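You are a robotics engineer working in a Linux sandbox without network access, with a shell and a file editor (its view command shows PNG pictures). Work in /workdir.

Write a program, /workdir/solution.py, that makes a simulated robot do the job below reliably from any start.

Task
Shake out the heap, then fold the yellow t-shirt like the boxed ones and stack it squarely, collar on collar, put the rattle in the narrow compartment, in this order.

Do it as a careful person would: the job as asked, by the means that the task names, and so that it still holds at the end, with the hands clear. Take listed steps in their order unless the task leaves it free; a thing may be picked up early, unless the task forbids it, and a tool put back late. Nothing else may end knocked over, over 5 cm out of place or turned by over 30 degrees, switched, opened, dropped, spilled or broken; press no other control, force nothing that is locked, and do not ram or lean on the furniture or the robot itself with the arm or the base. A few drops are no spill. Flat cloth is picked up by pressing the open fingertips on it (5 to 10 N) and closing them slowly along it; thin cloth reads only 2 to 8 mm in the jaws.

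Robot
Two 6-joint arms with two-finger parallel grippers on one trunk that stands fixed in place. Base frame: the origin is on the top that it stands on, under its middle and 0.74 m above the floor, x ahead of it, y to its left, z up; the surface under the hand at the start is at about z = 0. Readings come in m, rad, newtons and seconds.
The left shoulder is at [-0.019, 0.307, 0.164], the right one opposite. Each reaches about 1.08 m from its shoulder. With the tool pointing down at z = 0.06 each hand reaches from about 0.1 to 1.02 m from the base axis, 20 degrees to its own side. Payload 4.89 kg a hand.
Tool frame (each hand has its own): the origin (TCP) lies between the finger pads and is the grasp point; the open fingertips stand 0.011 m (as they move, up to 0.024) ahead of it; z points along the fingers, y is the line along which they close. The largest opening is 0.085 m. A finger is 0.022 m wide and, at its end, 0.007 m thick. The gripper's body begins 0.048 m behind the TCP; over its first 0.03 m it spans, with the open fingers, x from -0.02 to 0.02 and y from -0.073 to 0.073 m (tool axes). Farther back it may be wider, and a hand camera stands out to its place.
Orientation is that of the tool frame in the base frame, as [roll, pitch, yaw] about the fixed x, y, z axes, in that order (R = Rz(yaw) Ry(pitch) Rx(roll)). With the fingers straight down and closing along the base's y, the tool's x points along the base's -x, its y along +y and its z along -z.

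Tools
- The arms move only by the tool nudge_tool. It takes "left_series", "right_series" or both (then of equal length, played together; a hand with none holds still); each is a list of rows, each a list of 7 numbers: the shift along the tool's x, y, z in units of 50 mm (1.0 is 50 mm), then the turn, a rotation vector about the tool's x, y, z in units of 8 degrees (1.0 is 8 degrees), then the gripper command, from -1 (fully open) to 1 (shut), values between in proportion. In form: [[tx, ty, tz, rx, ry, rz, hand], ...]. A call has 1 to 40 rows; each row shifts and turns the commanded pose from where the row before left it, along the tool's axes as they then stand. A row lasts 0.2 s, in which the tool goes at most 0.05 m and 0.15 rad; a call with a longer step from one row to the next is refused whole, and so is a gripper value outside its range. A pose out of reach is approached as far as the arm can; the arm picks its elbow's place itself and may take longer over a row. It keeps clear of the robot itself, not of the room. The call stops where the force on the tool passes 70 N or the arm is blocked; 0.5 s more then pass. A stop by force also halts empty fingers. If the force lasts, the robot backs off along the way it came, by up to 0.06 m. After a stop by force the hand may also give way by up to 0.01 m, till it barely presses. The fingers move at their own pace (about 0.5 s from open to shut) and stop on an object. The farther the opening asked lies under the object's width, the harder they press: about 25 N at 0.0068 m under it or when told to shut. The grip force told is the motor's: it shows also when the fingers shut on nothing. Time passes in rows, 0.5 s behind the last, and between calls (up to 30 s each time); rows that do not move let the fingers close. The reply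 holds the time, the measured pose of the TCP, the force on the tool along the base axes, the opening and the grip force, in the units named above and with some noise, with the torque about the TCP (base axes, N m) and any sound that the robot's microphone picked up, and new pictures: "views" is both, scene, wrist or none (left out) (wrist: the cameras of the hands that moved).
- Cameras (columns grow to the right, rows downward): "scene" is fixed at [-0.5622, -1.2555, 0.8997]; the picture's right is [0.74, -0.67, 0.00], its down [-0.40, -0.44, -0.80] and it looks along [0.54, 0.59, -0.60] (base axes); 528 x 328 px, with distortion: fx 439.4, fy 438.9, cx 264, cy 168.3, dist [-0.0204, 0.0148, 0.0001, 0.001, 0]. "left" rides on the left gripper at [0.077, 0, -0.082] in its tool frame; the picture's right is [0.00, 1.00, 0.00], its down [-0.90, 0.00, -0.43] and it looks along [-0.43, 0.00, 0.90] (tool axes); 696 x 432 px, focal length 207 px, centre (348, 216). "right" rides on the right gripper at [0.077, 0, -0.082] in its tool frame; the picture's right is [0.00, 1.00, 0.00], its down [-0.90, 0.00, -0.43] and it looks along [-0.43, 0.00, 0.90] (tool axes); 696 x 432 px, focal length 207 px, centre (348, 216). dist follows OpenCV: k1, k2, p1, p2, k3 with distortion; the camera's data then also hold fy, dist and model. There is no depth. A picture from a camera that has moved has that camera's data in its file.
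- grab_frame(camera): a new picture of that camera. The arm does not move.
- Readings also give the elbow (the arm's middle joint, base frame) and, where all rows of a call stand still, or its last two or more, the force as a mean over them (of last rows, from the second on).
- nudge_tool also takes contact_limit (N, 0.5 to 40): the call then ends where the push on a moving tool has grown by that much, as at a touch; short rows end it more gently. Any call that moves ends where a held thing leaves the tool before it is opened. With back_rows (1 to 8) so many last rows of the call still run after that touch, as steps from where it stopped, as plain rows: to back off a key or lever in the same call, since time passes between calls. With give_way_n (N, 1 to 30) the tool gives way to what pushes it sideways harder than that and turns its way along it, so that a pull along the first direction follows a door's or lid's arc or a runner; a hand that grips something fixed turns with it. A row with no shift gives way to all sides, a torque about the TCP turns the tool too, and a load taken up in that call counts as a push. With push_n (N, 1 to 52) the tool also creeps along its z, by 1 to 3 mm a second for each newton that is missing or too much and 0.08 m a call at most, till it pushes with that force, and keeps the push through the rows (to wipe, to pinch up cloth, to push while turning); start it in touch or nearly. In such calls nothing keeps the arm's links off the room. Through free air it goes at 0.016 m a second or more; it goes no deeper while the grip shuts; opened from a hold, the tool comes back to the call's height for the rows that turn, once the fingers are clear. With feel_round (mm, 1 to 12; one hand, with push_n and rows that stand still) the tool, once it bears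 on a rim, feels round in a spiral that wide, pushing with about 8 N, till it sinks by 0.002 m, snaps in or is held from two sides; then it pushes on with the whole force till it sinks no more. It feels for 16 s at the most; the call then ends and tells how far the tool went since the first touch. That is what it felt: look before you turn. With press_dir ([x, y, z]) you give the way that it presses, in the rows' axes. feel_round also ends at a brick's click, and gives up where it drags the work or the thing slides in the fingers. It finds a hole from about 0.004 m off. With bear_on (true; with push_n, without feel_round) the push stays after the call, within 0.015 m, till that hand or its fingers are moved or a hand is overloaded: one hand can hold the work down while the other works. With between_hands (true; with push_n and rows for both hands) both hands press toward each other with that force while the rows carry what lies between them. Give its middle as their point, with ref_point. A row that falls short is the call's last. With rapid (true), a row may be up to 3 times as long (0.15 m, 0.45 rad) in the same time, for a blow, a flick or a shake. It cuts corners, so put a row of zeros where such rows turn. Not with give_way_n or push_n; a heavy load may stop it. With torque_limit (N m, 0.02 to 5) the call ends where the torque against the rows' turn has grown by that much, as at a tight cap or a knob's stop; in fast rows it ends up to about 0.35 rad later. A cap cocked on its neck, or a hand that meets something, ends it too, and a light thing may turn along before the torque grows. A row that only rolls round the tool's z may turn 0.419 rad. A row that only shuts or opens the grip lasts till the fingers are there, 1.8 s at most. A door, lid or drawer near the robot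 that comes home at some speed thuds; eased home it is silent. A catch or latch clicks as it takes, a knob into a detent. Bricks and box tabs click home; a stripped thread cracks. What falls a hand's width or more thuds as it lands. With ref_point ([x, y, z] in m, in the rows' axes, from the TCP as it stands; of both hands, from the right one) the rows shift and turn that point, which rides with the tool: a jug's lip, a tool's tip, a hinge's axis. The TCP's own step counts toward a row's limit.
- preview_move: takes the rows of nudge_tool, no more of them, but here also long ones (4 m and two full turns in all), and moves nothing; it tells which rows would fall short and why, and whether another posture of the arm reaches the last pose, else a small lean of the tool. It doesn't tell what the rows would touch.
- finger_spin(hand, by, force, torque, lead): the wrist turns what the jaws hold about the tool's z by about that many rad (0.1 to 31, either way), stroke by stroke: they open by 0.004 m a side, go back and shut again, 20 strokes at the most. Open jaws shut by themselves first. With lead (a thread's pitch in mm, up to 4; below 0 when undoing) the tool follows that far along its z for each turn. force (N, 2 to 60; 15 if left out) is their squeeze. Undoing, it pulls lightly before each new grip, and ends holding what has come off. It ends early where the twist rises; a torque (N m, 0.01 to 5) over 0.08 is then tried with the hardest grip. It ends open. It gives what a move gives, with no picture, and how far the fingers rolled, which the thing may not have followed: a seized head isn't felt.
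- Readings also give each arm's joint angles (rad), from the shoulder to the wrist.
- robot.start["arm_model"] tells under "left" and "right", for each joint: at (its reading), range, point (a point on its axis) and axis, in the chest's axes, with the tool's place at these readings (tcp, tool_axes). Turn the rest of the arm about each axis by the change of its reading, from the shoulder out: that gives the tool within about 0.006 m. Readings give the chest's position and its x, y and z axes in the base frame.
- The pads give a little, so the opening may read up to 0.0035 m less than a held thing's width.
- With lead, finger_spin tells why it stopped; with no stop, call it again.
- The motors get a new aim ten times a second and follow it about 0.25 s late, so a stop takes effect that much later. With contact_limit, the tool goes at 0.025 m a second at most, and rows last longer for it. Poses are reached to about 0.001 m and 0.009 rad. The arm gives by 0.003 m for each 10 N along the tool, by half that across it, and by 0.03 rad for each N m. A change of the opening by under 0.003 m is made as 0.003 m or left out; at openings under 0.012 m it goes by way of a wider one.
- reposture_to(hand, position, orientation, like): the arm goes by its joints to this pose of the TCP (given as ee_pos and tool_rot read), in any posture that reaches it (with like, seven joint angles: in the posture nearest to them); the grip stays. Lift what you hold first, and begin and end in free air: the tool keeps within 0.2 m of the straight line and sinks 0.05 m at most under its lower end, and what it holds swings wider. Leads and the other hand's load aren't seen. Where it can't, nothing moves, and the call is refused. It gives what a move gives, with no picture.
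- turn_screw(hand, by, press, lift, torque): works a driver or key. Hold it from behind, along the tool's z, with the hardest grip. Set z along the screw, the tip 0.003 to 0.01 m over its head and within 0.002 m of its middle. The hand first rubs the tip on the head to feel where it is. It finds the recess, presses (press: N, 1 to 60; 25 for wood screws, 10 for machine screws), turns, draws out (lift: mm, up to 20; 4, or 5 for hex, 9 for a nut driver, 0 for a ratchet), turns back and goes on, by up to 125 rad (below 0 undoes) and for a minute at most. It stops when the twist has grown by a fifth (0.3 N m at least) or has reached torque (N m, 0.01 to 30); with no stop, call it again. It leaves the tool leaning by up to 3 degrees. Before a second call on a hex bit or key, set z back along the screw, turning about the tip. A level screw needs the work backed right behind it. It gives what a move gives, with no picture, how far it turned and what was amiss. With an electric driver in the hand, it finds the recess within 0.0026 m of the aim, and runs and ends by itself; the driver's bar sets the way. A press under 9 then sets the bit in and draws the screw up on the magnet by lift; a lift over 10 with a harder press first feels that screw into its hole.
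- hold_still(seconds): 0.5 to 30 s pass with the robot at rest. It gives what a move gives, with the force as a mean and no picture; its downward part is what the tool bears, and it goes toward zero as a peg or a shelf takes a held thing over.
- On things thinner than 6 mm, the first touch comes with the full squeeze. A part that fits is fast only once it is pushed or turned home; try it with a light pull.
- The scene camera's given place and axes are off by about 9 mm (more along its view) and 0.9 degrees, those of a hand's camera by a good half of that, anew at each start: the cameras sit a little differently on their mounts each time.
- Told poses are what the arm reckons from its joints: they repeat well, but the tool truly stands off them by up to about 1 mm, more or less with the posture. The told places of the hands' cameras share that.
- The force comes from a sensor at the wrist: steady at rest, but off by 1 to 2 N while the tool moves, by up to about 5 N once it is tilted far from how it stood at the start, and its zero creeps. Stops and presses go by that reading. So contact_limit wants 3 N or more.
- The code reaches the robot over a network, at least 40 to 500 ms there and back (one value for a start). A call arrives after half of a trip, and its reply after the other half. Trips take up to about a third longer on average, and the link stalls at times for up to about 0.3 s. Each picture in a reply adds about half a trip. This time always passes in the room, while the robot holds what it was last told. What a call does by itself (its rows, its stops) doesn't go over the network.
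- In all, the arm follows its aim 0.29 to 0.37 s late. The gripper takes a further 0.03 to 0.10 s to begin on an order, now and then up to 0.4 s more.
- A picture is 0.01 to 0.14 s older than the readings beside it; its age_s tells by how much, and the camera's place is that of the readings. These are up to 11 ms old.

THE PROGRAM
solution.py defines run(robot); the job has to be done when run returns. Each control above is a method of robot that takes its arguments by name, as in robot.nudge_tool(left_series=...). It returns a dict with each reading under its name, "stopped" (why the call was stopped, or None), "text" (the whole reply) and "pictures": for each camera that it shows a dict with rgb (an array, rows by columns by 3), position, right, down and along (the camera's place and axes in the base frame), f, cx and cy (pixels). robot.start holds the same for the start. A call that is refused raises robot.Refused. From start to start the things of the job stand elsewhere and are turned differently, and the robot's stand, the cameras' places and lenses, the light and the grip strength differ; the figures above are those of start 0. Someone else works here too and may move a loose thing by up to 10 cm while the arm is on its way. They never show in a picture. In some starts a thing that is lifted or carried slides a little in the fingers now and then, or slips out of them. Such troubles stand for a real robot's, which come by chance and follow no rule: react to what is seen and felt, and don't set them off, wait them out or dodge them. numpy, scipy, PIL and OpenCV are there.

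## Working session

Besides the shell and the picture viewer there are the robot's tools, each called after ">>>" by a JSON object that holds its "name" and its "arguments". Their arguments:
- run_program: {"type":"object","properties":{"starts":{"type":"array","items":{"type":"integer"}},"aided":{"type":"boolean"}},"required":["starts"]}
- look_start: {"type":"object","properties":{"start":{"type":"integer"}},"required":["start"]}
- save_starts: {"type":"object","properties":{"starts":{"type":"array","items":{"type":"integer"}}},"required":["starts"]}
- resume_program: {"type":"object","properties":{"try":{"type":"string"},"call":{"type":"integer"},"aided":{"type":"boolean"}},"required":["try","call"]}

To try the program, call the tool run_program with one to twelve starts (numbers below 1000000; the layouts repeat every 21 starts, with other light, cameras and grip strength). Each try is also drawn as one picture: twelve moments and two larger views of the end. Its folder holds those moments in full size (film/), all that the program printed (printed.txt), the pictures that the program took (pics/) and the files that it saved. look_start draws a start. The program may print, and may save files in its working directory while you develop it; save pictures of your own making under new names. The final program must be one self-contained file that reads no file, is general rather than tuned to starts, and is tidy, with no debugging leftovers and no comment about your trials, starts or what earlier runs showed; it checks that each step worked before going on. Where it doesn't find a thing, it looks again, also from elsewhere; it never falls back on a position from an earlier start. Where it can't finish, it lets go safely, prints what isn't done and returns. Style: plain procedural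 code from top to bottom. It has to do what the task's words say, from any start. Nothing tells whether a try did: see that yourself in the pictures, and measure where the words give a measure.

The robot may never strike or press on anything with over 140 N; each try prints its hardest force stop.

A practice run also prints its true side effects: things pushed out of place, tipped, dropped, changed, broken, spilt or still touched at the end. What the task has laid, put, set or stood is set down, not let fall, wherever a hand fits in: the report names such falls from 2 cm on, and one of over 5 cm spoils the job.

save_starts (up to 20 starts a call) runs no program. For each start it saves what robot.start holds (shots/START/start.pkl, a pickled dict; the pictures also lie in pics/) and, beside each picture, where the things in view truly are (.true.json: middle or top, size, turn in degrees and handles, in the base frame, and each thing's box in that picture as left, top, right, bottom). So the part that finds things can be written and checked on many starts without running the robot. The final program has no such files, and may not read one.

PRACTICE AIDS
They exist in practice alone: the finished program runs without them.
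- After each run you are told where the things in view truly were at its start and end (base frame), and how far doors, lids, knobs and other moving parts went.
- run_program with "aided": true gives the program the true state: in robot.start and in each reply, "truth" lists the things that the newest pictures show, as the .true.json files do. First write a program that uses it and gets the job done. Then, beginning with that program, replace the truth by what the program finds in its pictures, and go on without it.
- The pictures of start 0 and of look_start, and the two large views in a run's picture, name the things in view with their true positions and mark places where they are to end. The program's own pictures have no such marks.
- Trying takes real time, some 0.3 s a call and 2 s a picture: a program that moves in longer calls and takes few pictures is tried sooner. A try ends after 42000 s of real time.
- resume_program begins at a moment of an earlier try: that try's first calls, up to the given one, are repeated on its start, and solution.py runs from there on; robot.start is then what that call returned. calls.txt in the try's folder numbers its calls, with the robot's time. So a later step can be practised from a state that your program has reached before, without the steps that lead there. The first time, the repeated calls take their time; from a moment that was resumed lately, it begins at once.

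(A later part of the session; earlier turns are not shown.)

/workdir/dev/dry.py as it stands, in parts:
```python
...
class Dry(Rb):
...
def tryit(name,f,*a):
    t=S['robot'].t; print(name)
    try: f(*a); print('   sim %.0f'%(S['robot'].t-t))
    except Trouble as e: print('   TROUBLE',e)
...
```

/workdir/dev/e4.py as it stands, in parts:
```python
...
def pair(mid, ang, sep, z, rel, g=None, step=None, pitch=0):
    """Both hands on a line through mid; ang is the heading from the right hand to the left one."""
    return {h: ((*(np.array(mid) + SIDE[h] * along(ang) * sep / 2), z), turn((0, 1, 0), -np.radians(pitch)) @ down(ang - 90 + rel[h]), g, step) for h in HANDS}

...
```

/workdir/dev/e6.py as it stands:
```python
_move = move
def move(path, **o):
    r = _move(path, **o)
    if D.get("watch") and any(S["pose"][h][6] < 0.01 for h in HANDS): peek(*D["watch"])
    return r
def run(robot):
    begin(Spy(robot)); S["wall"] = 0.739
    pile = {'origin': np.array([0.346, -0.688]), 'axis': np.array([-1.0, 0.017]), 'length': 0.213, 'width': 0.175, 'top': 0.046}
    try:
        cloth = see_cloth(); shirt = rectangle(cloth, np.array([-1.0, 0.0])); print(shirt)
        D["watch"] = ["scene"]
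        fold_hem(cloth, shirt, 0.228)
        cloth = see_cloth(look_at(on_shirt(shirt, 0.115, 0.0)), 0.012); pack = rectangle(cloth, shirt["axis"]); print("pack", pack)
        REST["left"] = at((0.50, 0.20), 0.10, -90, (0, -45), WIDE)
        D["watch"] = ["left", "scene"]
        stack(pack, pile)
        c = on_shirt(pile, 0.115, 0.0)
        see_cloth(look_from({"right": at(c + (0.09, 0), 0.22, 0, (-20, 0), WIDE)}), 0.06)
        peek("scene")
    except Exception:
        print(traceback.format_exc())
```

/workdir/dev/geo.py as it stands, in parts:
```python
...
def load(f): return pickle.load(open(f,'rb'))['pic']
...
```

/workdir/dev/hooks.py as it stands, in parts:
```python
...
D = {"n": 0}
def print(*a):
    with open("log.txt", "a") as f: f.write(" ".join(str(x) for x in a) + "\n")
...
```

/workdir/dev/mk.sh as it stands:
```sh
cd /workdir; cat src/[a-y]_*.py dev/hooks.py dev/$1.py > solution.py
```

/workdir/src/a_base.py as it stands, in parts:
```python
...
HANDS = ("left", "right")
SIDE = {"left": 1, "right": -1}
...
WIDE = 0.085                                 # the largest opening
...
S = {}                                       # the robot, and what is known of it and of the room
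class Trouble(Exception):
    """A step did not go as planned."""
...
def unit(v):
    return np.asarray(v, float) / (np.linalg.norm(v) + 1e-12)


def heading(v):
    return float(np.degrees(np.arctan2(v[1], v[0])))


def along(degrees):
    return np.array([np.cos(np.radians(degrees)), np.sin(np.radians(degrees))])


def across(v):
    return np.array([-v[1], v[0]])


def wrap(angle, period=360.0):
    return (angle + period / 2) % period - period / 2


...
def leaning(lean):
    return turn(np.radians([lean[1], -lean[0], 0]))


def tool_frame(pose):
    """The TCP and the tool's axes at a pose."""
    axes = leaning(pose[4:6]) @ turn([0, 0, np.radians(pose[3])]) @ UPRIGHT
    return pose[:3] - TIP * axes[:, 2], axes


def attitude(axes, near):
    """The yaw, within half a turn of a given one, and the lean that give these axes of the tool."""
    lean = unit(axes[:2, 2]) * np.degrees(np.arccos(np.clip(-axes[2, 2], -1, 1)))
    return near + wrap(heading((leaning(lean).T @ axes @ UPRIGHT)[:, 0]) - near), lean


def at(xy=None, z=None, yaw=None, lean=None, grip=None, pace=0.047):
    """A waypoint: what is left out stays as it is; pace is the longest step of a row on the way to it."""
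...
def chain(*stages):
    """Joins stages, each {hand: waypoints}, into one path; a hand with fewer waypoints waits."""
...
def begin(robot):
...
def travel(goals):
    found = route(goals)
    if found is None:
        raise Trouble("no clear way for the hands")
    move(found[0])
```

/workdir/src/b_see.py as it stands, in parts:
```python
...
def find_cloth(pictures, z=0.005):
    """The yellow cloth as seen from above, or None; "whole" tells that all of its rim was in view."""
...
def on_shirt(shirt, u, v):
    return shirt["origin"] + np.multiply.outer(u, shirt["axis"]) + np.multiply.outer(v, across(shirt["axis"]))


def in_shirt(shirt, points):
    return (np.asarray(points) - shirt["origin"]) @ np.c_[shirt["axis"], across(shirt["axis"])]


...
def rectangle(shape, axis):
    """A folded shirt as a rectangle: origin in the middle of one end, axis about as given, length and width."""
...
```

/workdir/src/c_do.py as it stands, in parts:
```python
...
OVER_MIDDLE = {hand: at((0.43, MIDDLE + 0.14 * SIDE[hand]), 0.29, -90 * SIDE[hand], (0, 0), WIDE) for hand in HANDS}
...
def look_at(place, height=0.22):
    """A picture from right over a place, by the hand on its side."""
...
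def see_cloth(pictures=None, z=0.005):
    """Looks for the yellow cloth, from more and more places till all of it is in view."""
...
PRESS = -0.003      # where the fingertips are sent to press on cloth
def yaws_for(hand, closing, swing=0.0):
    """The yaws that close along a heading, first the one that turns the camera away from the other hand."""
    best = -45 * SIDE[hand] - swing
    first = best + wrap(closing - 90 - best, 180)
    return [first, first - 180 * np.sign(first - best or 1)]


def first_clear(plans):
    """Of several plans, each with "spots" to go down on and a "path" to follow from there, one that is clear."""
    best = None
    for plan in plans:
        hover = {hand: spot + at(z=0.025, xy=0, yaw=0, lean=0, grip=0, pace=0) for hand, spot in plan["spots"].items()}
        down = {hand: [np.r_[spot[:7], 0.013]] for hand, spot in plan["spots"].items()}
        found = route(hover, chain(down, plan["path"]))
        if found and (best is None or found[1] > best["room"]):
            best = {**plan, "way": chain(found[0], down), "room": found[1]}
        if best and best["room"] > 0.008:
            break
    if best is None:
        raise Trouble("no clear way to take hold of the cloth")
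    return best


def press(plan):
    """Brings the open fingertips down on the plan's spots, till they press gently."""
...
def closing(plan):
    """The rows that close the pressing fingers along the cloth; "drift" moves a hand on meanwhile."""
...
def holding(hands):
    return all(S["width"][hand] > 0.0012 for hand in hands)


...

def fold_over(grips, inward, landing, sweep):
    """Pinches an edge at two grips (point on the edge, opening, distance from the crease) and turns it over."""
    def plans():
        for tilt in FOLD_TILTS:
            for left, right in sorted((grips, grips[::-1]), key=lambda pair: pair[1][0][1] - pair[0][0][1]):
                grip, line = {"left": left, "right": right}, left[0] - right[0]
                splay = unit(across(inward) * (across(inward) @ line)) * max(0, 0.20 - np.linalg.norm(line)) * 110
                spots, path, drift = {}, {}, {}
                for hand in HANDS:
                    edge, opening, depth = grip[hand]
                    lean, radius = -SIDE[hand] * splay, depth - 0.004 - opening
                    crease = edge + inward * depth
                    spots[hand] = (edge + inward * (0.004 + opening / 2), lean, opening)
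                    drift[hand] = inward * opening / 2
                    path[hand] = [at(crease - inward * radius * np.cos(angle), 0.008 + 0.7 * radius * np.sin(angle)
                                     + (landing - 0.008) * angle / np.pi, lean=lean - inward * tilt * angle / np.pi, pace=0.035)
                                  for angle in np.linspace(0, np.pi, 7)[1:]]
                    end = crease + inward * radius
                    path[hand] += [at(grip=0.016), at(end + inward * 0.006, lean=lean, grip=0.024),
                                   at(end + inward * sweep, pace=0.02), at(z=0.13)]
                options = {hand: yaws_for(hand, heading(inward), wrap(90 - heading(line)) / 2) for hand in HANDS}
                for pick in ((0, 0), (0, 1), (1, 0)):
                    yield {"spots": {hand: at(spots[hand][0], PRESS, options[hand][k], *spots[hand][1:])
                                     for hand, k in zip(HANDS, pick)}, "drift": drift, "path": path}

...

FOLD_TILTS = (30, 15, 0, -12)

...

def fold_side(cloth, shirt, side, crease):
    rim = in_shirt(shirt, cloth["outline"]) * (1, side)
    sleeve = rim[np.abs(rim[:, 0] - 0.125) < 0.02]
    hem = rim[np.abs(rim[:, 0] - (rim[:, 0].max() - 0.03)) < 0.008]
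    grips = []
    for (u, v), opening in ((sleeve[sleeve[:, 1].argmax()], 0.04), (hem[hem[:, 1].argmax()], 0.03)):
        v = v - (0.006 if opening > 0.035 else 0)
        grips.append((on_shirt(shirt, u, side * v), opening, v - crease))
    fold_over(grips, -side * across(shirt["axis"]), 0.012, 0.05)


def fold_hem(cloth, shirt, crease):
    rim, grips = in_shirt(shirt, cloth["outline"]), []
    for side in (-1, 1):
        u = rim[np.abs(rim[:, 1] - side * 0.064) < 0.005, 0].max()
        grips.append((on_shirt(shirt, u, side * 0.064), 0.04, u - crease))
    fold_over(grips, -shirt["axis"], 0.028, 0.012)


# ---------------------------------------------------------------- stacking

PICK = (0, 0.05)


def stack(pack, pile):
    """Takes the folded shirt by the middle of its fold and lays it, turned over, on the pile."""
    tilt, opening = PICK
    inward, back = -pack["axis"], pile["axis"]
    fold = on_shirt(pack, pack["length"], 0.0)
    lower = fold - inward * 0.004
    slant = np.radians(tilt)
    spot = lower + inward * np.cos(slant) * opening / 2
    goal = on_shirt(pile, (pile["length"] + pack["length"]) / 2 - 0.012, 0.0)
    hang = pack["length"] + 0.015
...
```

View /workdir/v/a.png

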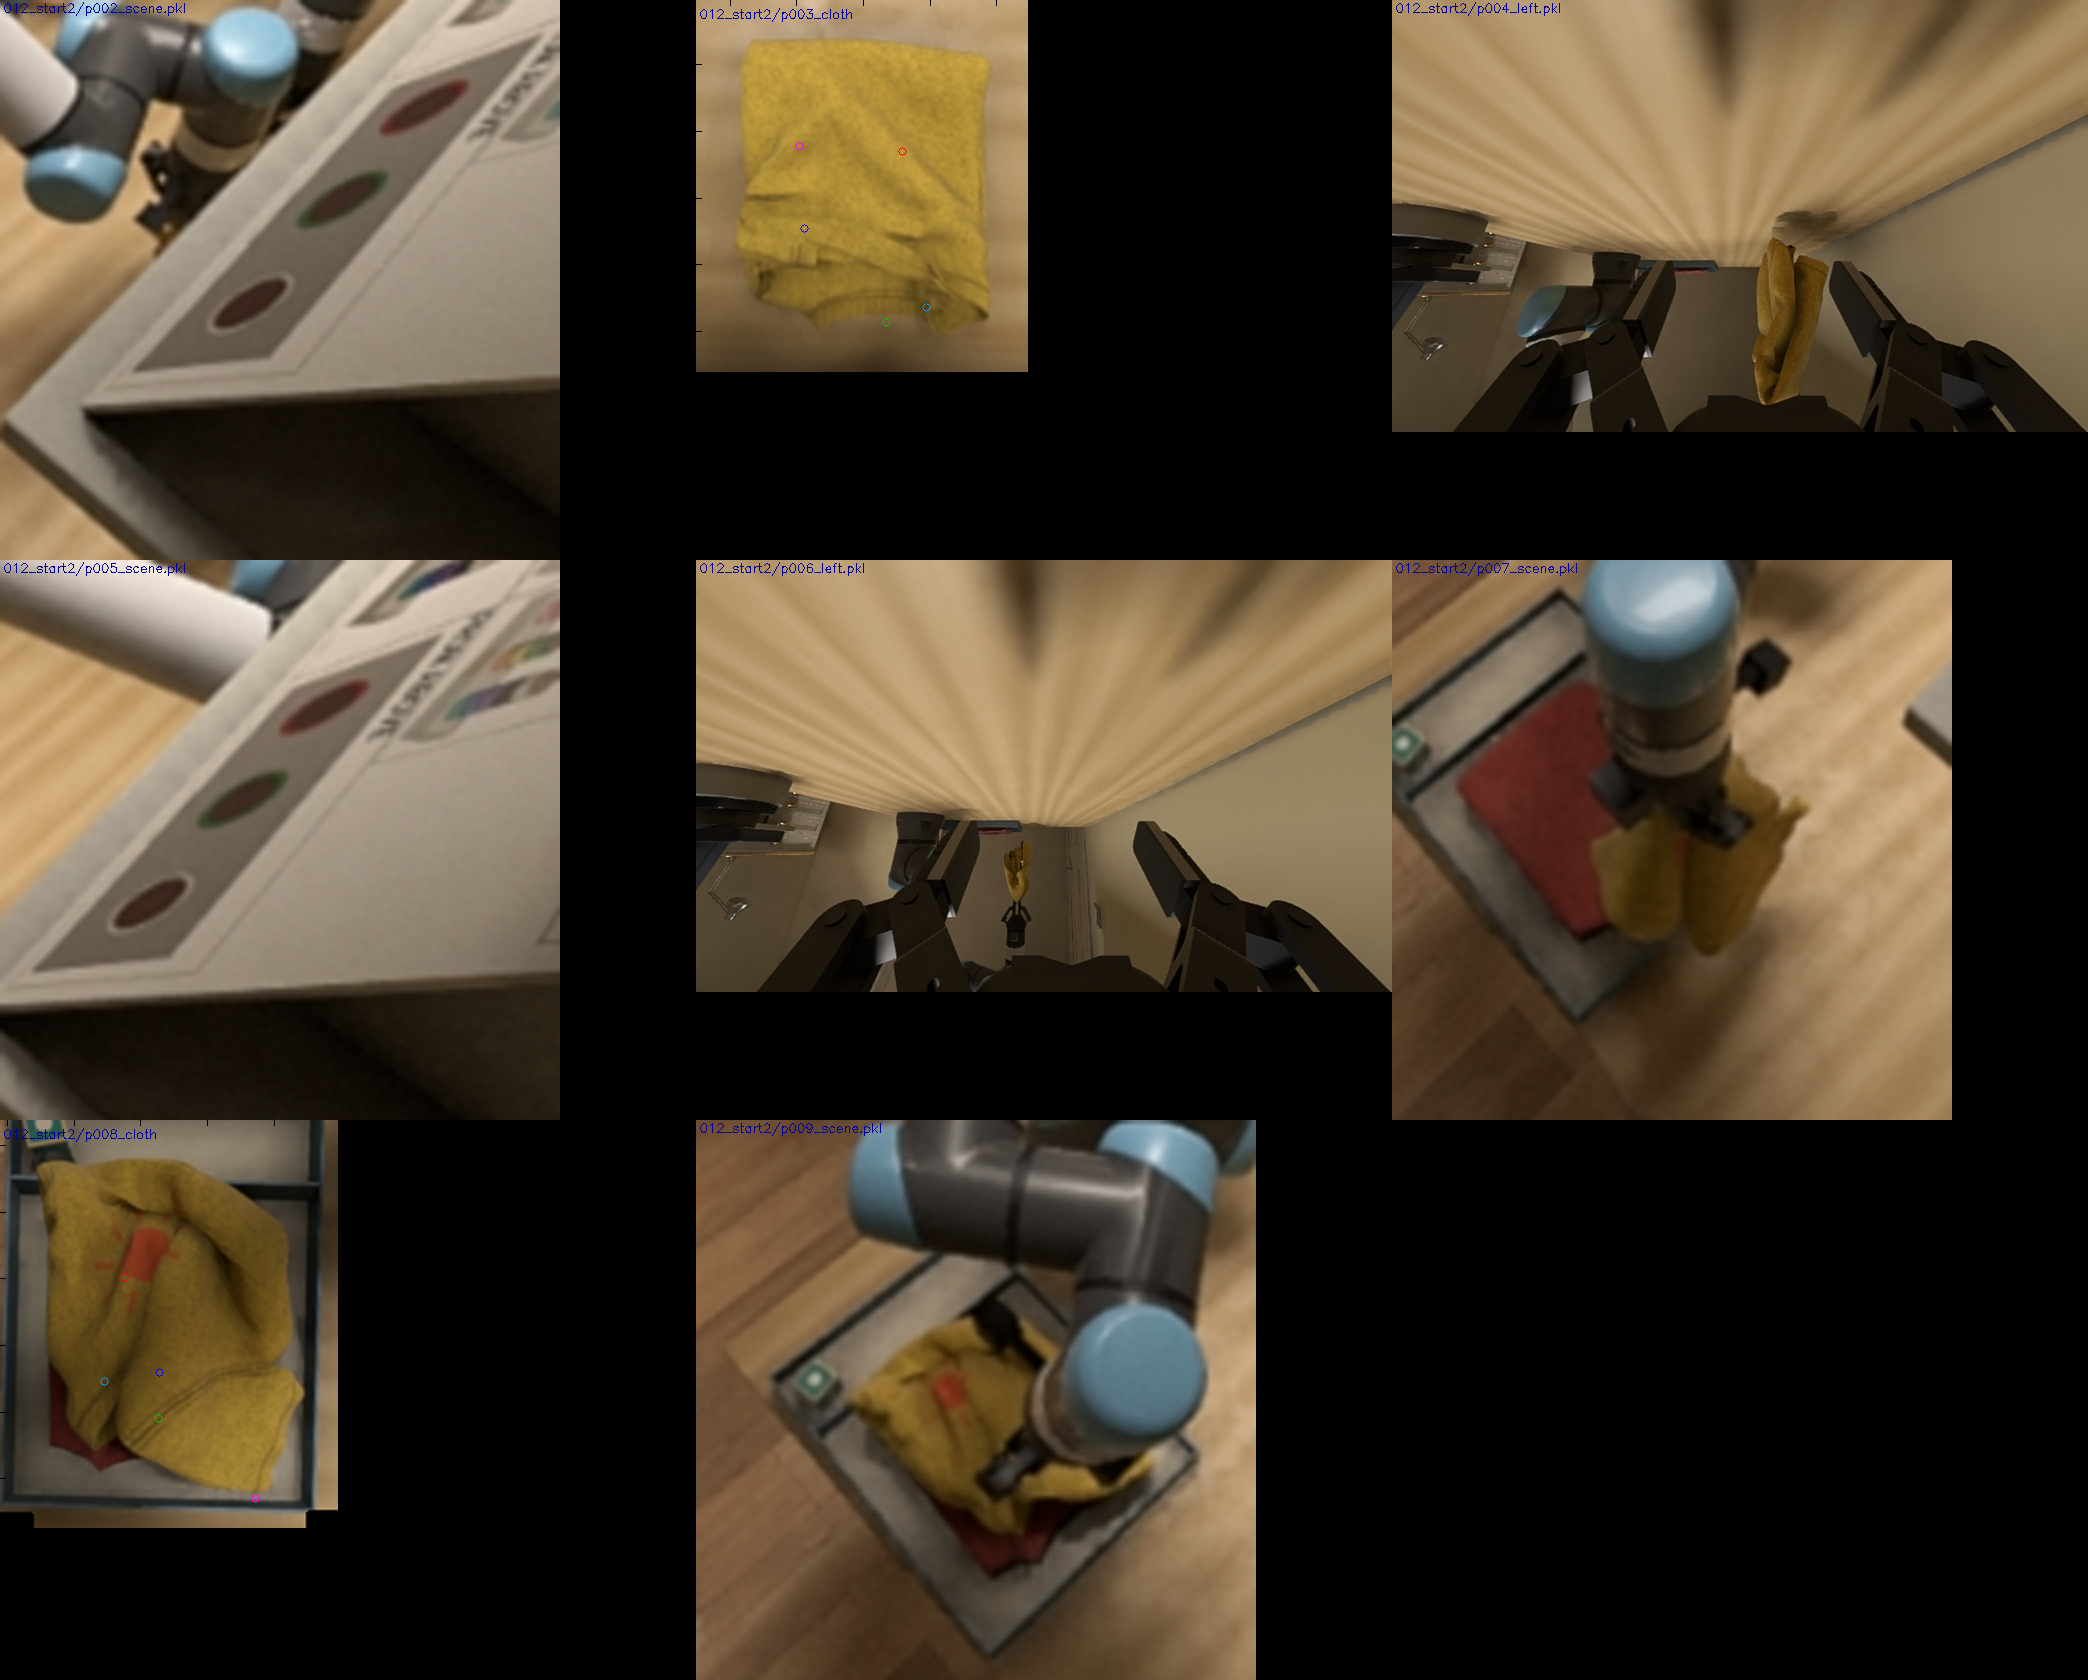

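```bash
cd /workdir && cp src/c_do.py dev/c_do_012.py && python - <<'E'
s=open('src/c_do.py').read()
s=s.replace('def fold_over(grips, inward, landing, sweep):','def fold_over(grips, inward, landing, sweep, arch=0.7):')
s=s.replace('0.008 + 0.7 * radius * np.sin(angle)','0.008 + arch * radius * np.sin(angle)')
a=s.index('# ---------------------------------------------------------------- stacking')
s=s[:a]+'''def fold_collar(cloth, shirt, crease):
    rim, grips = in_shirt(shirt, cloth["outline"]), []
    for side in (-1, 1):
        u = rim[np.abs(rim[:, 1] - side * 0.068) < 0.005, 0].min()
        grips.append((on_shirt(shirt, u, side * 0.068), 0.04, crease - u))
    fold_over(grips, shirt["axis"], 0.026, 0.05, 0.42)


# ---------------------------------------------------------------- stacking

PIVOT = 0.15        # a folded shirt that is pulled sideways by its fold swings about a point this far behind it
BITE = 0.011        # how far inside the fold the fingertips hold it


def tow(pack, stops, last_heading, floor, end_floor):
    """Takes the folded shirt by its fold and draws it along, so that its pivot passes the stops (place, hand height)."""
    start, opening, tilt = heading(pack["axis"]), 0.055, 35
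    slant = np.radians(tilt)
    pivot = on_shirt(pack, pack["length"] - BITE - PIVOT, 0.0)
    course, here, facing = [(pivot, start, stops[0][1])], pivot, start
    for place, z in stops + [(None, stops[-1][1])]:
        swing = wrap((last_heading if place is None else heading(place - here)) - facing)
        course += [(here, facing + part, z) for part in np.linspace(0, swing, int(abs(swing) / 15) + 2)[1:]]
        facing += swing
        if place is not None:
            here = place
            course.append((here, facing, z))
    end, ahead = here + PIVOT * along(facing), along(facing)

    def plans():
        for yaw in yaws_for("right", start, (facing - start) / 2):
            for lean, aside in ((35, 0), (35, 12), (30, 22), (20, 30)):
                path = [at(place + PIVOT * along(way), z, yaw + way - start, -tilt * along(way), pace=0.04)
                        for place, way, z in course]
                axes = leaning(-across(ahead) * aside) @ tool_frame(at(0, 0, yaw + facing - start, -ahead * lean))[1]
                last = attitude(axes, yaw + facing - start)
                for point in path:
                    if np.linalg.norm(point[:2] - end) < 0.1:
                        point[3:6] = last[0], *last[1]
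                leave = [at(z=end_floor + 0.009, pace=0.02), at(z=end_floor + 0.014, grip=0.016),
                         at(end + ahead * 0.003, end_floor + 0.018, grip=0.03),
                         at(end + ahead * 0.03, end_floor + 0.028, pace=0.015), at(z=0.15)]
                spot = at(on_shirt(pack, pack["length"] + 0.004 - np.cos(slant) * opening / 2, 0.0),
                          floor + PRESS + np.sin(slant) * (opening / 2 + 0.007), yaw, -tilt * pack["axis"], opening)
                yield {"spots": {"right": spot}, "course": path, "leave": leave, "path": {"right": path + leave}}

    plan = first_clear(plans())
    press(plan)
    pose, shut = S["pose"]["right"], np.r_[pivot + PIVOT * pack["axis"], 0.0]
    shut[2] = pose[2] - np.sin(slant) * opening / 2 + 0.003
    move({"right": [at((pose[:3] + (shut - pose[:3]) * i / 4)[:2], pose[2] + (shut[2] - pose[2]) * i / 4,
                       pose[3] + 0.7 * (i % 2), grip=opening * (1 - i / 4)) for i in range(1, 5)]
          + [at(z=shut[2] + 0.003), plan["course"][0]]})
    if not holding(["right"]):
        raise Trouble("the pinch came up empty")
    move({"right": plan["course"][1:]})
    move({"right": plan["leave"]})


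def bring_to_box(pack, pile):
    ahead = on_shirt(pile, -0.035 - PIVOT - 0.03, 0.0)
    ahead[0] = min(ahead[0], S["wall"] - 0.125)
    by_way = np.array([ahead[0], (ahead[1] + pack["origin"][1]) / 2])
    tow(pack, [(by_way, 0.03), (ahead, 0.045)], heading(pile["axis"]), 0.0, 0.0)


def stack(pack, pile):
    goal = on_shirt(pile, (pile["length"] + pack["length"]) / 2 - BITE - PIVOT, 0.0)
    tow(pack, [(goal, pile["top"] + 0.035)], heading(pile["axis"]), 0.0, pile["top"])
'''
open('src/c_do.py','w').write(s)
s=open('dev/e6.py').read()
a=s.index('        fold_hem('); b=s.index('        c = on_shirt(pile')
s=s[:a]+'''        D["watch"] = ["right"]
        fold_collar(cloth, shirt, 0.218)
        cloth = see_cloth(look_at(on_shirt(shirt, 0.33, 0.0)), 0.015); pack = rectangle(cloth, -shirt["axis"]); print("pack", pack)
        D["watch"] = ["right", "scene"]
        bring_to_box(pack, pile)
        cloth = see_cloth(look_at(on_shirt(pile, -0.17, 0.0)), 0.015); pack = rectangle(cloth, pile["axis"]); print("pack", pack)
        stack(pack, pile)
'''+s[b:]
open('dev/e6.py','w').write(s)
E
cat > /tmp/h.py <<'E'
exec(open('/workdir/dev/dry.py').read())
begin(Dry(2)); S['wall']=0.739
L=lambda n:find_cloth(pickle.load(open('runs/011_start2/p%03d_cloth.pkl'%n,'rb'))['pictures'])
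c=L(10); sh=rectangle(c,np.array([-1.,0]))
travel(OVER_MIDDLE); VERB[0]=0; tryit('H',fold_collar,c,sh,0.218); print(S['pose'])
pile = {'origin': np.array([0.346, -0.688]), 'axis': np.array([-1.0, 0.017]), 'length': 0.213, 'width': 0.175, 'top': 0.046}
pack={'origin':np.array([0.26,-0.045]),'axis':along(0),'length':0.22}
VERB[0]=10;tryit('T',bring_to_box,pack,pile); print(S['pose'])
pack={'origin':np.array([0.62,-0.68]),'axis':along(184),'length':0.22}
VERB[0]=10;tryit('K',stack,pack,pile); print(S['pose'])
E
python /tmp/h.py
```

```text
H
   TROUBLE no clear way to take hold of the cloth
{'left': array([  0.43 ,   0.1  ,   0.29 , -90.   ,   0.   ,   0.   ,   0.085]), 'right': array([ 0.43 , -0.18 ,  0.29 , 90.   ,  0.   ,  0.   ,  0.085])}
T
      -0.063 room right ball 15 [ 0.747 -0.617  0.259  0.055] at [  0.651  -0.488   0.03   36.814 -20.973  28.021   0.055]
      -0.063 room right ball 15 [ 0.747 -0.617  0.259  0.055] at [  0.651  -0.488   0.03   36.814 -20.973  28.021   0.055]
      -0.063 room right ball 15 [ 0.747 -0.617  0.259  0.055] at [  0.651  -0.488   0.03   36.814 -20.973  28.021   0.055]
      -0.063 room right ball 15 [ 0.747 -0.617  0.259  0.055] at [  0.651  -0.488   0.03   36.814 -20.973  28.021   0.055]
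      -0.063 room right ball 15 [ 0.747 -0.617  0.259  0.055] at [  0.651  -0.488   0.03   36.814 -20.973  28.021   0.055]
      -0.063 room right ball 15 [ 0.747 -0.617  0.259  0.055] at [  0.651  -0.488   0.03   36.814 -20.973  28.021   0.055]
      -0.063 room right ball 15 [ 0.747 -0.617  0.259  0.055] at [  0.651  -0.488   0.03   36.814 -20.973  28.021   0.055]
      -0.063 room right ball 15 [ 0.747 -0.617  0.259  0.055] at [  0.651  -0.488   0.03   36.814 -20.973  28.021   0.055]
      -0.063 room right ball 15 [ 0.747 -0.617  0.259  0.055] at [  0.651  -0.488   0.03   36.814 -20.973  28.021   0.055]
      -0.063 room right ball 15 [ 0.747 -0.617  0.259  0.055] at [  0.651  -0.488   0.03   36.814 -20.973  28.021   0.055]
   TROUBLE no clear way to take hold of the cloth
{'left': array([  0.43 ,   0.1  ,   0.29 , -90.   ,   0.   ,   0.   ,   0.085]), 'right': array([ 0.43 , -0.18 ,  0.29 , 90.   ,  0.   ,  0.   ,  0.085])}
K
      reach right [ 0.372 -0.686  0.081 90.394 34.998  0.241  0.055] from [-1.346 -0.102  0.     2.554  2.6    0.976 -2.882]
      reach right [ 0.372 -0.686  0.081 90.394 34.998  0.241  0.055] from [-1.346 -0.102  0.     2.554  2.6    0.976 -2.882]
      reach right [ 0.372 -0.686  0.081 90.394 34.998  0.241  0.055] from [-1.346 -0.102  0.     2.554  2.6    0.976 -2.882]
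      reach right [ 0.372 -0.686  0.081 90.394 34.998  0.241  0.055] from [-1.346 -0.102  0.     2.554  2.6    0.976 -2.882]
      reach right [ 0.372 -0.686  0.081 90.394 34.998  0.241  0.055] from [-1.346 -0.102  0.     2.554  2.6    0.976 -2.882]
      reach right [ 0.372 -0.686  0.081 89.852 35.056  1.735  0.055] from [-1.346 -0.102  0.     2.554  2.6    0.976 -2.882]
      reach right [ 0.372 -0.686  0.081 89.852 35.056  1.735  0.055] from [-1.346 -0.102  0.     2.554  2.6    0.976 -2.882]
      reach right [ 0.372 -0.686  0.081 89.852 35.056  1.735  0.055] from [-1.346 -0.102  0.     2.554  2.6    0.976 -2.882]
      reach right [ 0.372 -0.686  0.081 89.852 35.056  1.735  0.055] from [-1.346 -0.102  0.     2.554  2.6    0.976 -2.882]
      reach right [ 0.372 -0.686  0.081 89.852 35.056  1.735  0.055] from [-1.346 -0.102  0.     2.554  2.6    0.976 -2.882]
   room 0.025 cpu 1.1 {'right': array([  0.419,  -0.694,   0.017, -86.   ,  34.915,   2.441])}   
   sim 14
{'left': array([  0.42 ,   0.36 ,   0.2  , -10.   ,   0.   ,   0.   ,   0.085]), 'right': array([  0.111,  -0.684,   0.15 , -94.77 ,  35.403,   9.86 ,   0.03 ])}
```

```bash
cd /workdir && python - <<'E'
s=open('src/c_do.py').read()
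s=s.replace('''                path = [at(place + PIVOT * along(way), z, yaw + way - start, -tilt * along(way), pace=0.04)
                        for place, way, z in course]
''','''                path = [at(place + PIVOT * along(way), z, yaw + way - start, -tilt * along(way), pace=0.04)
                        for place, way, z in course]
                for point in path:
                    point[4] = max(point[4], -200 * (S["wall"] - 0.09 - point[0]))
''')
s=s.replace('''    ahead = on_shirt(pile, -0.035 - PIVOT - 0.03, 0.0)
    ahead[0] = min(ahead[0], S["wall"] - 0.125)
    by_way = np.array([ahead[0], (ahead[1] + pack["origin"][1]) / 2])
''','''    ahead = on_shirt(pile, -0.035 - PIVOT - 0.025, 0.0)
    ahead[0] = min(ahead[0], S["wall"] - 0.125)
    by_way = ahead + (-0.04, 0.24)
''')
open('src/c_do.py','w').write(s)
E
sed -i 's/VERB\[0\]=0; tryit/VERB[0]=12; tryit/' /tmp/h.py; python /tmp/h.py | cut -c1-200 | uniq
```

```text
H
      -0.005 room left ball 19 [0.713 0.03  0.115 0.031] at [  0.673   0.019   0.022 -90.664  -0.081  -6.944   0.04 ]
      -0.022 arms (np.int64(17), np.int64(18)) at [array([  0.673,   0.019,   0.13 , -90.664,   0.   ,   0.   ]), array([  0.656,  -0.117,   0.13 , -90.664,   0.   ,   0.   ])]
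      -0.005 room left ball 20 [0.713 0.03  0.115 0.031] at [ 0.673  0.019  0.022 89.336 -0.081 -6.944  0.04 ]
   TROUBLE no clear way to take hold of the cloth
{'left': array([  0.43 ,   0.1  ,   0.29 , -90.   ,   0.   ,   0.   ,   0.085]), 'right': array([ 0.43 , -0.18 ,  0.29 , 90.   ,  0.   ,  0.   ,  0.085])}
T
   room 0.035 cpu 0.0 {'right': array([  0.461,  -0.045,   0.017,  90.   , -35.   ,  -0.   ])}   
   sim 22
{'left': array([  0.42 ,   0.36 ,   0.2  , -10.   ,   0.   ,   0.   ,   0.085]), 'right': array([  0.376,  -0.689,   0.15 , -90.974,  34.995,  -0.595,   0.03 ])}
K
      reach right [ 0.372 -0.686  0.081 90.394 34.998  0.241  0.055] from [-1.346 -0.102  0.     2.554  2.6    0.976 -2.882]
      reach right [ 0.372 -0.686  0.081 89.852 35.056  1.735  0.055] from [-1.346 -0.102  0.     2.554  2.6    0.976 -2.882]
   room 0.025 cpu 1.1 {'right': array([  0.419,  -0.694,   0.017, -86.   ,  34.915,   2.441])}   
   sim 10
{'left': array([  0.42 ,   0.36 ,   0.2  , -10.   ,   0.   ,   0.   ,   0.085]), 'right': array([  0.111,  -0.684,   0.15 , -94.77 ,  35.403,   9.86 ,   0.03 ])}
```

```bash
cd /workdir && python - <<'E'
s=open('src/c_do.py').read()
a=s.index('def bring_to_box')
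s=s[:a]+'''def stack(pack, pile):
    ahead = on_shirt(pile, -0.035 - PIVOT - 0.01, 0.0)
    ahead[0] = min(ahead[0], S["wall"] - 0.125)
    goal = on_shirt(pile, (pile["length"] + pack["length"]) / 2 - BITE - PIVOT, 0.0)
    over = pile["top"] + 0.03
    tow(pack, [(ahead + (-0.03, 0.24), 0.035), (ahead, over), (goal, over)], heading(pile["axis"]), 0.0, pile["top"])
'''
s=s.replace('''    move({"right": plan["course"][1:]})
''','''    for k in range(1, len(plan["course"]), 7):
        move({"right": plan["course"][k:k + 7]})
''')
s=s.replace('grips.append((on_shirt(shirt, u, side * 0.068), 0.04, crease - u))','grips.append((on_shirt(shirt, u, side * 0.068), 0.035, crease - u))')
open('src/c_do.py','w').write(s)
s=open('dev/e6.py').read()
s=s.replace('''        bring_to_box(pack, pile)
        cloth = see_cloth(look_at(on_shirt(pile, -0.17, 0.0)), 0.015); pack = rectangle(cloth, pile["axis"]); print("pack", pack)
''','').replace('S["wall"] = 0.739','S["wall"] = 0.749')
open('dev/e6.py','w').write(s)
E
cat > /tmp/h.py <<'E'
exec(open('/workdir/dev/dry.py').read())
begin(Dry(2)); S['wall']=0.739
L=lambda n:find_cloth(pickle.load(open('runs/011_start2/p%03d_cloth.pkl'%n,'rb'))['pictures'])
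c=L(10); sh=rectangle(c,np.array([-1.,0])); S['wall']=0.749
travel(OVER_MIDDLE); VERB[0]=12; tryit('H',fold_collar,c,sh,0.218); print(S['pose'])
pile = {'origin': np.array([0.346, -0.688]), 'axis': np.array([-1.0, 0.017]), 'length': 0.213, 'width': 0.175, 'top': 0.046}
pack={'origin':np.array([0.26,-0.045]),'axis':along(0),'length':0.22}
VERB[0]=10;tryit('T',stack,pack,pile); print(S['pose'])
E
python /tmp/h.py | cut -c1-200 | uniq; sh dev/mk.sh e6; cat dev/e6.py
```

```text
H
      0.002 room left ball 19 [0.716 0.03  0.115 0.031] at [  0.676   0.019   0.022 -90.664  -0.081  -6.944   0.035]
      -0.022 arms (np.int64(17), np.int64(18)) at [array([  0.676,   0.019,   0.13 , -90.664,   0.   ,   0.   ]), array([  0.659,  -0.117,   0.13 , -90.664,   0.   ,   0.   ])]
      0.002 room left ball 20 [0.716 0.03  0.115 0.031] at [ 0.676  0.019  0.022 89.336 -0.081 -6.944  0.035]
   room 0.002 cpu 3.8 {'left': array([ 0.676,  0.019, -0.003, 89.336, -0.081, -6.944]), 'right': array([ 0.659, -0.117, -0.003, 89.336,  0.081,  6.944])}   
   sim 17
{'left': array([ 0.253,  0.024,  0.13 , 89.336, -0.081, -6.944,  0.024]), 'right': array([ 0.267, -0.112,  0.13 , 89.336,  0.081,  6.944,  0.024])}
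T
      -0.010 self right at [  0.176  -0.685   0.076 -90.974  34.995  -0.595   0.055]
      0.006 arms (np.int64(18), np.int64(17)) at [array([ 0.253,  0.024,  0.13 , 89.336, -0.081, -6.944]), array([ 0.267, -0.112,  0.13 , 89.336,  0.081,  6.944])]
   room 0.021 cpu 1.5 {'right': array([  0.461,  -0.045,   0.017,  90.   , -35.   ,  -0.   ])}   
   sim 25
{'left': array([  0.42 ,   0.36 ,   0.2  , -10.   ,   0.   ,   0.   ,   0.085]), 'right': array([  0.111,  -0.684,   0.15 , -94.77 ,  35.403,   9.86 ,   0.03 ])}
_move = move
def move(path, **o):
    r = _move(path, **o)
    if D.get("watch") and any(S["pose"][h][6] < 0.01 for h in HANDS): peek(*D["watch"])
    return r
def run(robot):
    begin(Spy(robot)); S["wall"] = 0.749
    pile = {'origin': np.array([0.346, -0.688]), 'axis': np.array([-1.0, 0.017]), 'length': 0.213, 'width': 0.175, 'top': 0.046}
    try:
        cloth = see_cloth(); shirt = rectangle(cloth, np.array([-1.0, 0.0])); print(shirt)
        D["watch"] = ["scene"]
        D["watch"] = ["right"]
        fold_collar(cloth, shirt, 0.218)
        cloth = see_cloth(look_at(on_shirt(shirt, 0.33, 0.0)), 0.015); pack = rectangle(cloth, -shirt["axis"]); print("pack", pack)
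        D["watch"] = ["right", "scene"]
        stack(pack, pile)
        c = on_shirt(pile, 0.115, 0.0)
        see_cloth(look_from({"right": at(c + (0.09, 0), 0.22, 0, (-20, 0), WIDE)}), 0.06)
        peek("scene")
    except Exception:
        print(traceback.format_exc())
```

```bash
cd /workdir && sed -i 's/S\["wall"\] = 0.749/S["wall"] = 0.751/' dev/e6.py && sed -i 's/if found and (best is None or found\[1\] > best\["room"\]):/if found and (best is None or found[1] > best["room"] + 0.002):/' src/c_do.py && sh dev/mk.sh e6
```

```text
(no output)
```

>>> {"name": "resume_program", "arguments": {"try": "011_start2", "call": 50, "aided": true}}

```text
start 2: the program ran to its end; ended at 114 s after 6 calls; force stops 0; side effects: keepsake tee is still touched; picture: runs/013_start2/film.png
truly, at the start (base frame, m): yellow t-shirt middle [0.553, -0.654, 0.028], its own corners (two of the hem, then the upper outer ends) [[0.49, -0.635, 0.002], [0.519, -0.723, 0.002], [0.549, -0.75, 0.001], [0.51, -0.571, 0.001]], the middle of its top edge [0.653, -0.674, 0.002], 20% lying open; rattle middle [0.047, 0.137, 0.016], turned -155.0 degrees; narrow compartment top [0.067, -0.681, 0.004], turned -91.0 degrees; folded red t-shirt middle [0.24, -0.688, 0.035], turned -91.0 degrees; folded green t-shirt middle [0.247, -0.688, 0.014], turned -92.0 degrees; keepsake box middle [0.205, -0.685, 0.015], turned -91.0 degrees
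truly, at the end (base frame, m): yellow t-shirt middle [0.489, -0.047, 0.014], its own corners (two of the hem, then the upper outer ends) [[0.291, -0.094, 0.013], [0.268, 0.004, 0.027], [0.561, -0.023, 0.011], [0.562, -0.097, 0.005]], the middle of its top edge [0.589, -0.003, 0.054], 43% lying open; rattle middle [0.047, 0.137, 0.016], turned -155.0 degrees; narrow compartment top [0.067, -0.681, 0.004], turned -91.0 degrees
```

```bash
cd /workdir; d=$(ls -d runs/* | tail -1); echo $d; cut -c1-350 $d/log.txt; ls $d; python dev/big.py v/a.png 4 1.6 $(ls $d/p*.pkl | tail -n +2 | grep -v scene)
```

```text
runs/013_start2
  1 move  3 rows t=104.7 dt=1.3 real 2 l [0.43  0.1   0.314] w=0.0853 F=[0.6, -0.3, 0.0] r [ 0.43  -0.18   0.314] w=0.0848 F=[-0.6, -0.3, -1.1] 
  p001 cloth size 0.0721 whole True print 0 {'centre': [0.496, -0.05, 0.009], 'corners': [[0.268, 0.045, 0.01], [0.288, -0.141, 0.002], [0.677, -0.131, 0.009], [0.687, 0.035, 0.005]], 'top_z': 0.046, 'own_corners': [[0.288, -0.095, 0.013], [0.264, 0.003, 0.027], [0.564, -0.02, 0.017], [0.562, -0.098, 0.005]], 'lies_open': 0.51, 'neck': [0.692, -0.0
{'origin': array([ 0.698, -0.049]), 'axis': array([-1.  ,  0.01]), 'length': np.float64(0.43072956153681824), 'width': np.float64(0.17658558232944196)}
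  plan room 0.005 cpu 2.1 {'left': array([  0.674,   0.02 ,  -0.003, -90.555,  -0.067,  -6.961,   0.035]), 'right': array([ 0.659, -0.116, -0.003, 89.445,  0.067,  6.961,  0.035])}  
  4 move 13 rows t=111.2 dt=6.5 real 36 l [0.674 0.023 0.027] w=0.0360 F=[-1.0, -1.2, 15.3] r [ 0.659 -0.118  0.028] w=0.0356 F=[-1.8, 0.0, 14.2] 
  5 move 10 rows t=113.9 dt=2.7 real 54 l [0.564 0.024 0.101] w=0.0036 F=[0.5, -0.5, 0.1] r [ 0.555 -0.118  0.097] w=0.0000 F=[0.3, -0.2, -0.6] 
  peek p002 {'centre': [0.489, -0.047, 0.014], 'corners': [[0.271, 0.046, 0.01], [0.29, -0.14, 0.003], [0.628, -0.117, 0.018], [0.576, 0.042, 0.013]], 'top_z': 0.088, 'own_corners': [[0.291, -0.094, 0.013], [0.268, 0.004, 0.027], [0.561, -0.023, 0.011], [0.562, -0.097, 0.005]], 'lies_open': 0.43, 'neck': [0.589, -0.003, 0.054]}
Traceback (most recent call last):
  File "solution.py", line 1012, in run
    fold_collar(cloth, shirt, 0.218)
    ~~~~~~~~~~~^^^^^^^^^^^^^^^^^^^^^
  File "solution.py", line 888, in fold_collar
    fold_over(grips, shirt["axis"], 0.026, 0.05, 0.42)
    ~~~~~~~~~^^^^^^^^^^^^^^^^^^^^^^^^^^^^^^^^^^^^^^^^^
  File "solution.py", line 850, in fold_over
    raise Trouble("a pinch came up empty")
<run_path>.Trouble: a pinch came up empty

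calls.txt
film
film.png
log.txt
p001_cloth.pkl
p002_right.pkl
pics
printed.txt
solution.py
```

View /workdir/v/a.png

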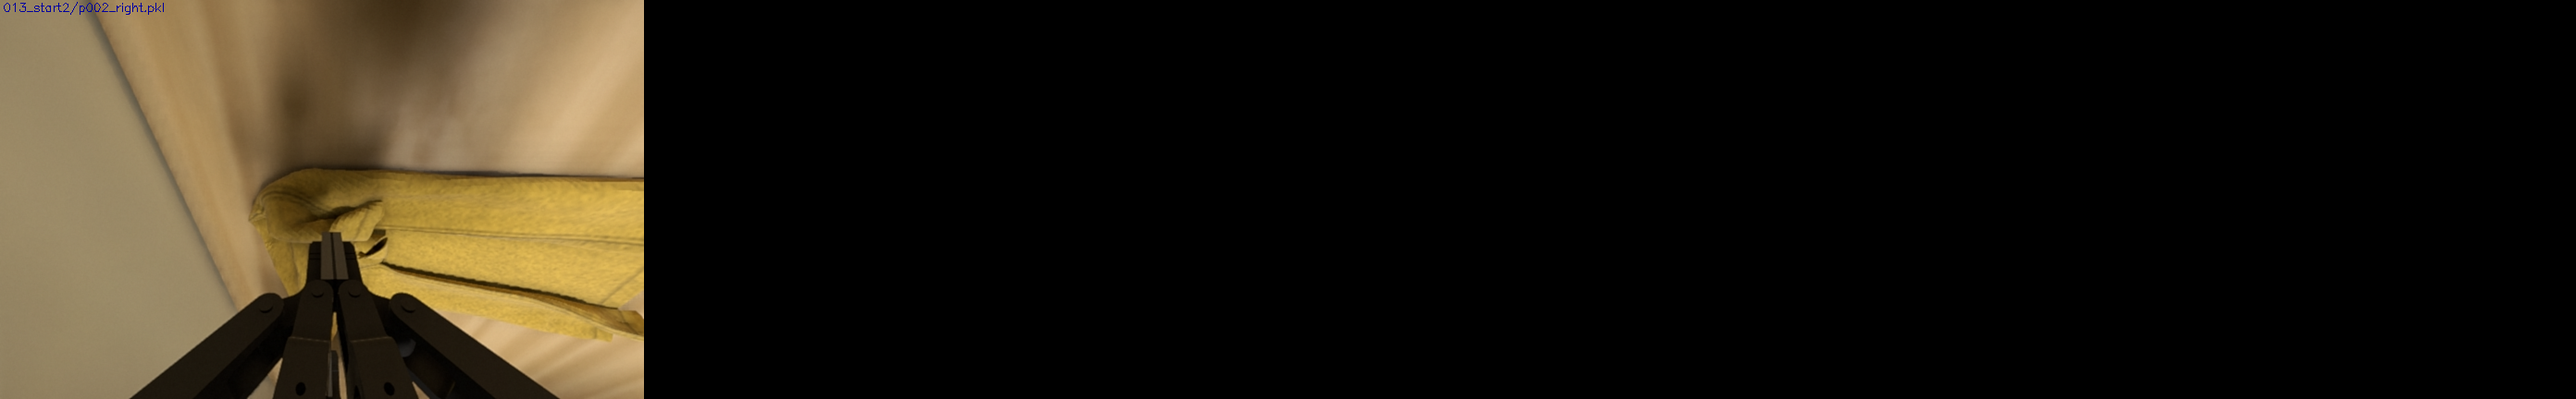

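```bash
cd /workdir && python - <<'E'
s=open('src/c_do.py').read()
a=s.index('def fold_over('); b=s.index('FOLD_TILTS = (30')
s=s[:a]+'''def carry_edge(grips, inward, course):
    """Pinches an edge at two grips (where the outer finger stands, opening) and takes both along a course.

    The course is made for each grip from the place that the fingers shut on: (place, height, part of the tilt, opening).
    """
    def plans():
        for tilt in FOLD_TILTS:
            for left, right in sorted((grips, grips[::-1]), key=lambda pair: pair[1][0][1] - pair[0][0][1]):
                grip, line = {"left": left, "right": right}, left[0] - right[0]
                splay = unit(across(inward) * (across(inward) @ line)) * max(0, 0.20 - np.linalg.norm(line)) * 110
                options = {hand: yaws_for(hand, heading(inward), wrap(90 - heading(line)) / 2) for hand in HANDS}
                path = {hand: [at(place, z, None, -SIDE[hand] * splay - inward * tilt * part, opening, 0.04)
                               for place, z, part, opening in course(grip[hand][0] + inward * grip[hand][1])]
                        for hand in HANDS}
                for pick in ((0, 0), (0, 1), (1, 0)):
                    yield {"spots": {hand: at(grip[hand][0] + inward * grip[hand][1] / 2, PRESS, options[hand][k],
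                                              -SIDE[hand] * splay, grip[hand][1]) for hand, k in zip(HANDS, pick)},
                           "drift": {hand: inward * grip[hand][1] / 2 for hand in HANDS}, "path": path}

    plan = first_clear(plans())
    press(plan)
    move(chain(closing(plan), {hand: plan["path"][hand][:1] for hand in HANDS}))
    if not holding(HANDS):
        raise Trouble("a pinch came up empty")
    move({hand: plan["path"][hand][1:] for hand in HANDS})


def fold_over(grips, inward, crease, landing, sweep):
    """Turns an edge over about a crease, lets go, and brushes the end of the flap flat."""
    def course(held):
        radius = (crease - held) @ inward
        end = held + inward * 2 * radius
        return [(held + inward * radius * (1 - np.cos(np.pi * part)),
                 0.008 + 0.7 * radius * np.sin(np.pi * part) + (landing - 0.008) * part, part, 0)
                for part in np.linspace(0, 1, 7)[1:]] + [
            (end, landing, 1, 0.016), (end + inward * 0.006, landing, 0, 0.024),
            (end + inward * (0.006 + sweep) / 2, landing, 0, 0.024), (end + inward * sweep, landing, 0, 0.024), (None, 0.13, 0, 0.024)]

    carry_edge(grips, inward, course)


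'''+s[b:]
a=s.index('def fold_side('); b=s.index('# ---------------------------------------------------------------- stacking')
s=s[:a]+'''def fold_side(cloth, shirt, side, crease):
    rim = in_shirt(shirt, cloth["outline"]) * (1, side)
    sleeve = rim[np.abs(rim[:, 0] - 0.125) < 0.02]
    hem = rim[np.abs(rim[:, 0] - (rim[:, 0].max() - 0.03)) < 0.008]
    grips = [(on_shirt(shirt, u, side * (v - inset)), opening)
             for (u, v), inset, opening in ((sleeve[sleeve[:, 1].argmax()], 0.010, 0.035), (hem[hem[:, 1].argmax()], 0.004, 0.03))]
    fold_over(grips, -side * across(shirt["axis"]), on_shirt(shirt, 0.0, side * crease), 0.012, 0.05)


def end_grips(cloth, shirt, inset, opening):
    """Two grips on the end that lies opposite the collar."""
    rim = in_shirt(shirt, cloth["outline"])
    return [(on_shirt(shirt, rim[np.abs(rim[:, 1] - v) < 0.005, 0].max() - inset, v), opening) for v in (-0.064, 0.064)]


def fold_hem(cloth, shirt, crease):
    fold_over(end_grips(cloth, shirt, 0.004, 0.04), -shirt["axis"], on_shirt(shirt, crease, 0.0), 0.028, 0.012)


def turn_over(cloth, pack):
    """Lifts the folded shirt by its fold till it hangs, and lays it down on its other side."""
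    back, hang = pack["axis"], pack["length"] - 0.02

    def course(held):
        end = held + back * 0.02
        return [(held + back * 0.01, 0.035, 0, 0), (end + back * hang, hang + 0.035, 0, 0), (None, None, 0, 0),
                (end + back * (hang - 0.02), hang, 0, 0), (end + back * 0.04, 0.045, 1, 0), (end, 0.016, 1, 0),
                (end, 0.02, 1, 0.016), (end - back * 0.004, 0.024, 1, 0.03), (end - back * 0.03, 0.04, 1, 0.03), (None, 0.13, 0, 0.03)]

    carry_edge(end_grips(cloth, pack, -0.005, 0.035), -back, course)


'''+s[b:]
open('src/c_do.py','w').write(s)
s=open('dev/e6.py').read()
a=s.index('        cloth = see_cloth(); shirt = rectangle'); b=s.index('        stack(pack')
s=s[:a]+'''        cloth = see_cloth(look_at(np.array([0.585, -0.047])), 0.015); pack = rectangle(cloth, np.array([-1.0, 0.0])); print("pack", pack)
        turn_over(cloth, pack)
        cloth = see_cloth(look_at(on_shirt(pack, 0.33, 0.0)), 0.015); pack = rectangle(cloth, -pack["axis"]); print("pack", pack)
        D["watch"] = ["right", "scene"]
'''+s[b:]
open('dev/e6.py','w').write(s.replace('0.751','0.742'))
E
cat > /tmp/h.py <<'E'
exec(open('/workdir/dev/dry.py').read())
begin(Dry(2)); S['wall']=0.742
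c=find_cloth(pickle.load(open('runs/012_start2/p003_cloth.pkl','rb'))['pictures'],0.015); sh=rectangle(c,np.array([-1.,0]))
look=travel({'right':at((0.585,-0.047),0.22,0,(-6,0),WIDE)}); VERB[0]=12; tryit('H',turn_over,c,sh); print(S['pose'])
pile = {'origin': np.array([0.346, -0.688]), 'axis': np.array([-1.0, 0.017]), 'length': 0.213, 'width': 0.175, 'top': 0.046}
pack={'origin':np.array([0.29,-0.045]),'axis':along(0),'length':0.22}
VERB[0]=10;tryit('T',stack,pack,pile); print(S['pose'])
E
python /tmp/h.py | cut -c1-200 | uniq; sh dev/mk.sh e6; sed -n 55,62p runs/012_start2/calls.txt
```

```text
H
   room 0.019 cpu 0.0 {'left': array([  0.502,   0.012,  -0.003, -88.993,   0.139,  -7.884]), 'right': array([ 0.495, -0.116, -0.003, 91.007, -0.139,  7.884])}   
   sim 13
{'left': array([  0.529,   0.013,   0.13 , -88.993,   0.139,  -7.884,   0.03 ]), 'right': array([ 0.523, -0.116,  0.13 , 91.007, -0.139,  7.884,  0.03 ])}
T
      -0.010 self right at [  0.176  -0.685   0.076 -90.974  34.995  -0.595   0.055]
   room 0.021 cpu 1.2 {'right': array([  0.491,  -0.045,   0.017,  90.   , -35.   ,  -0.   ])}   
   sim 24
{'left': array([  0.42 ,   0.36 ,   0.2  , -10.   ,   0.   ,   0.   ,   0.085]), 'right': array([  0.111,  -0.684,   0.15 , -94.77 ,  35.403,   9.86 ,   0.03 ])}
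55 111.6 s nudge_tool
56 111.7 s grab_frame
57 115.8 s nudge_tool
58 119.3 s nudge_tool
59 119.3 s grab_frame
60 124.0 s nudge_tool
61 126.9 s nudge_tool
62 127.0 s grab_frame
```

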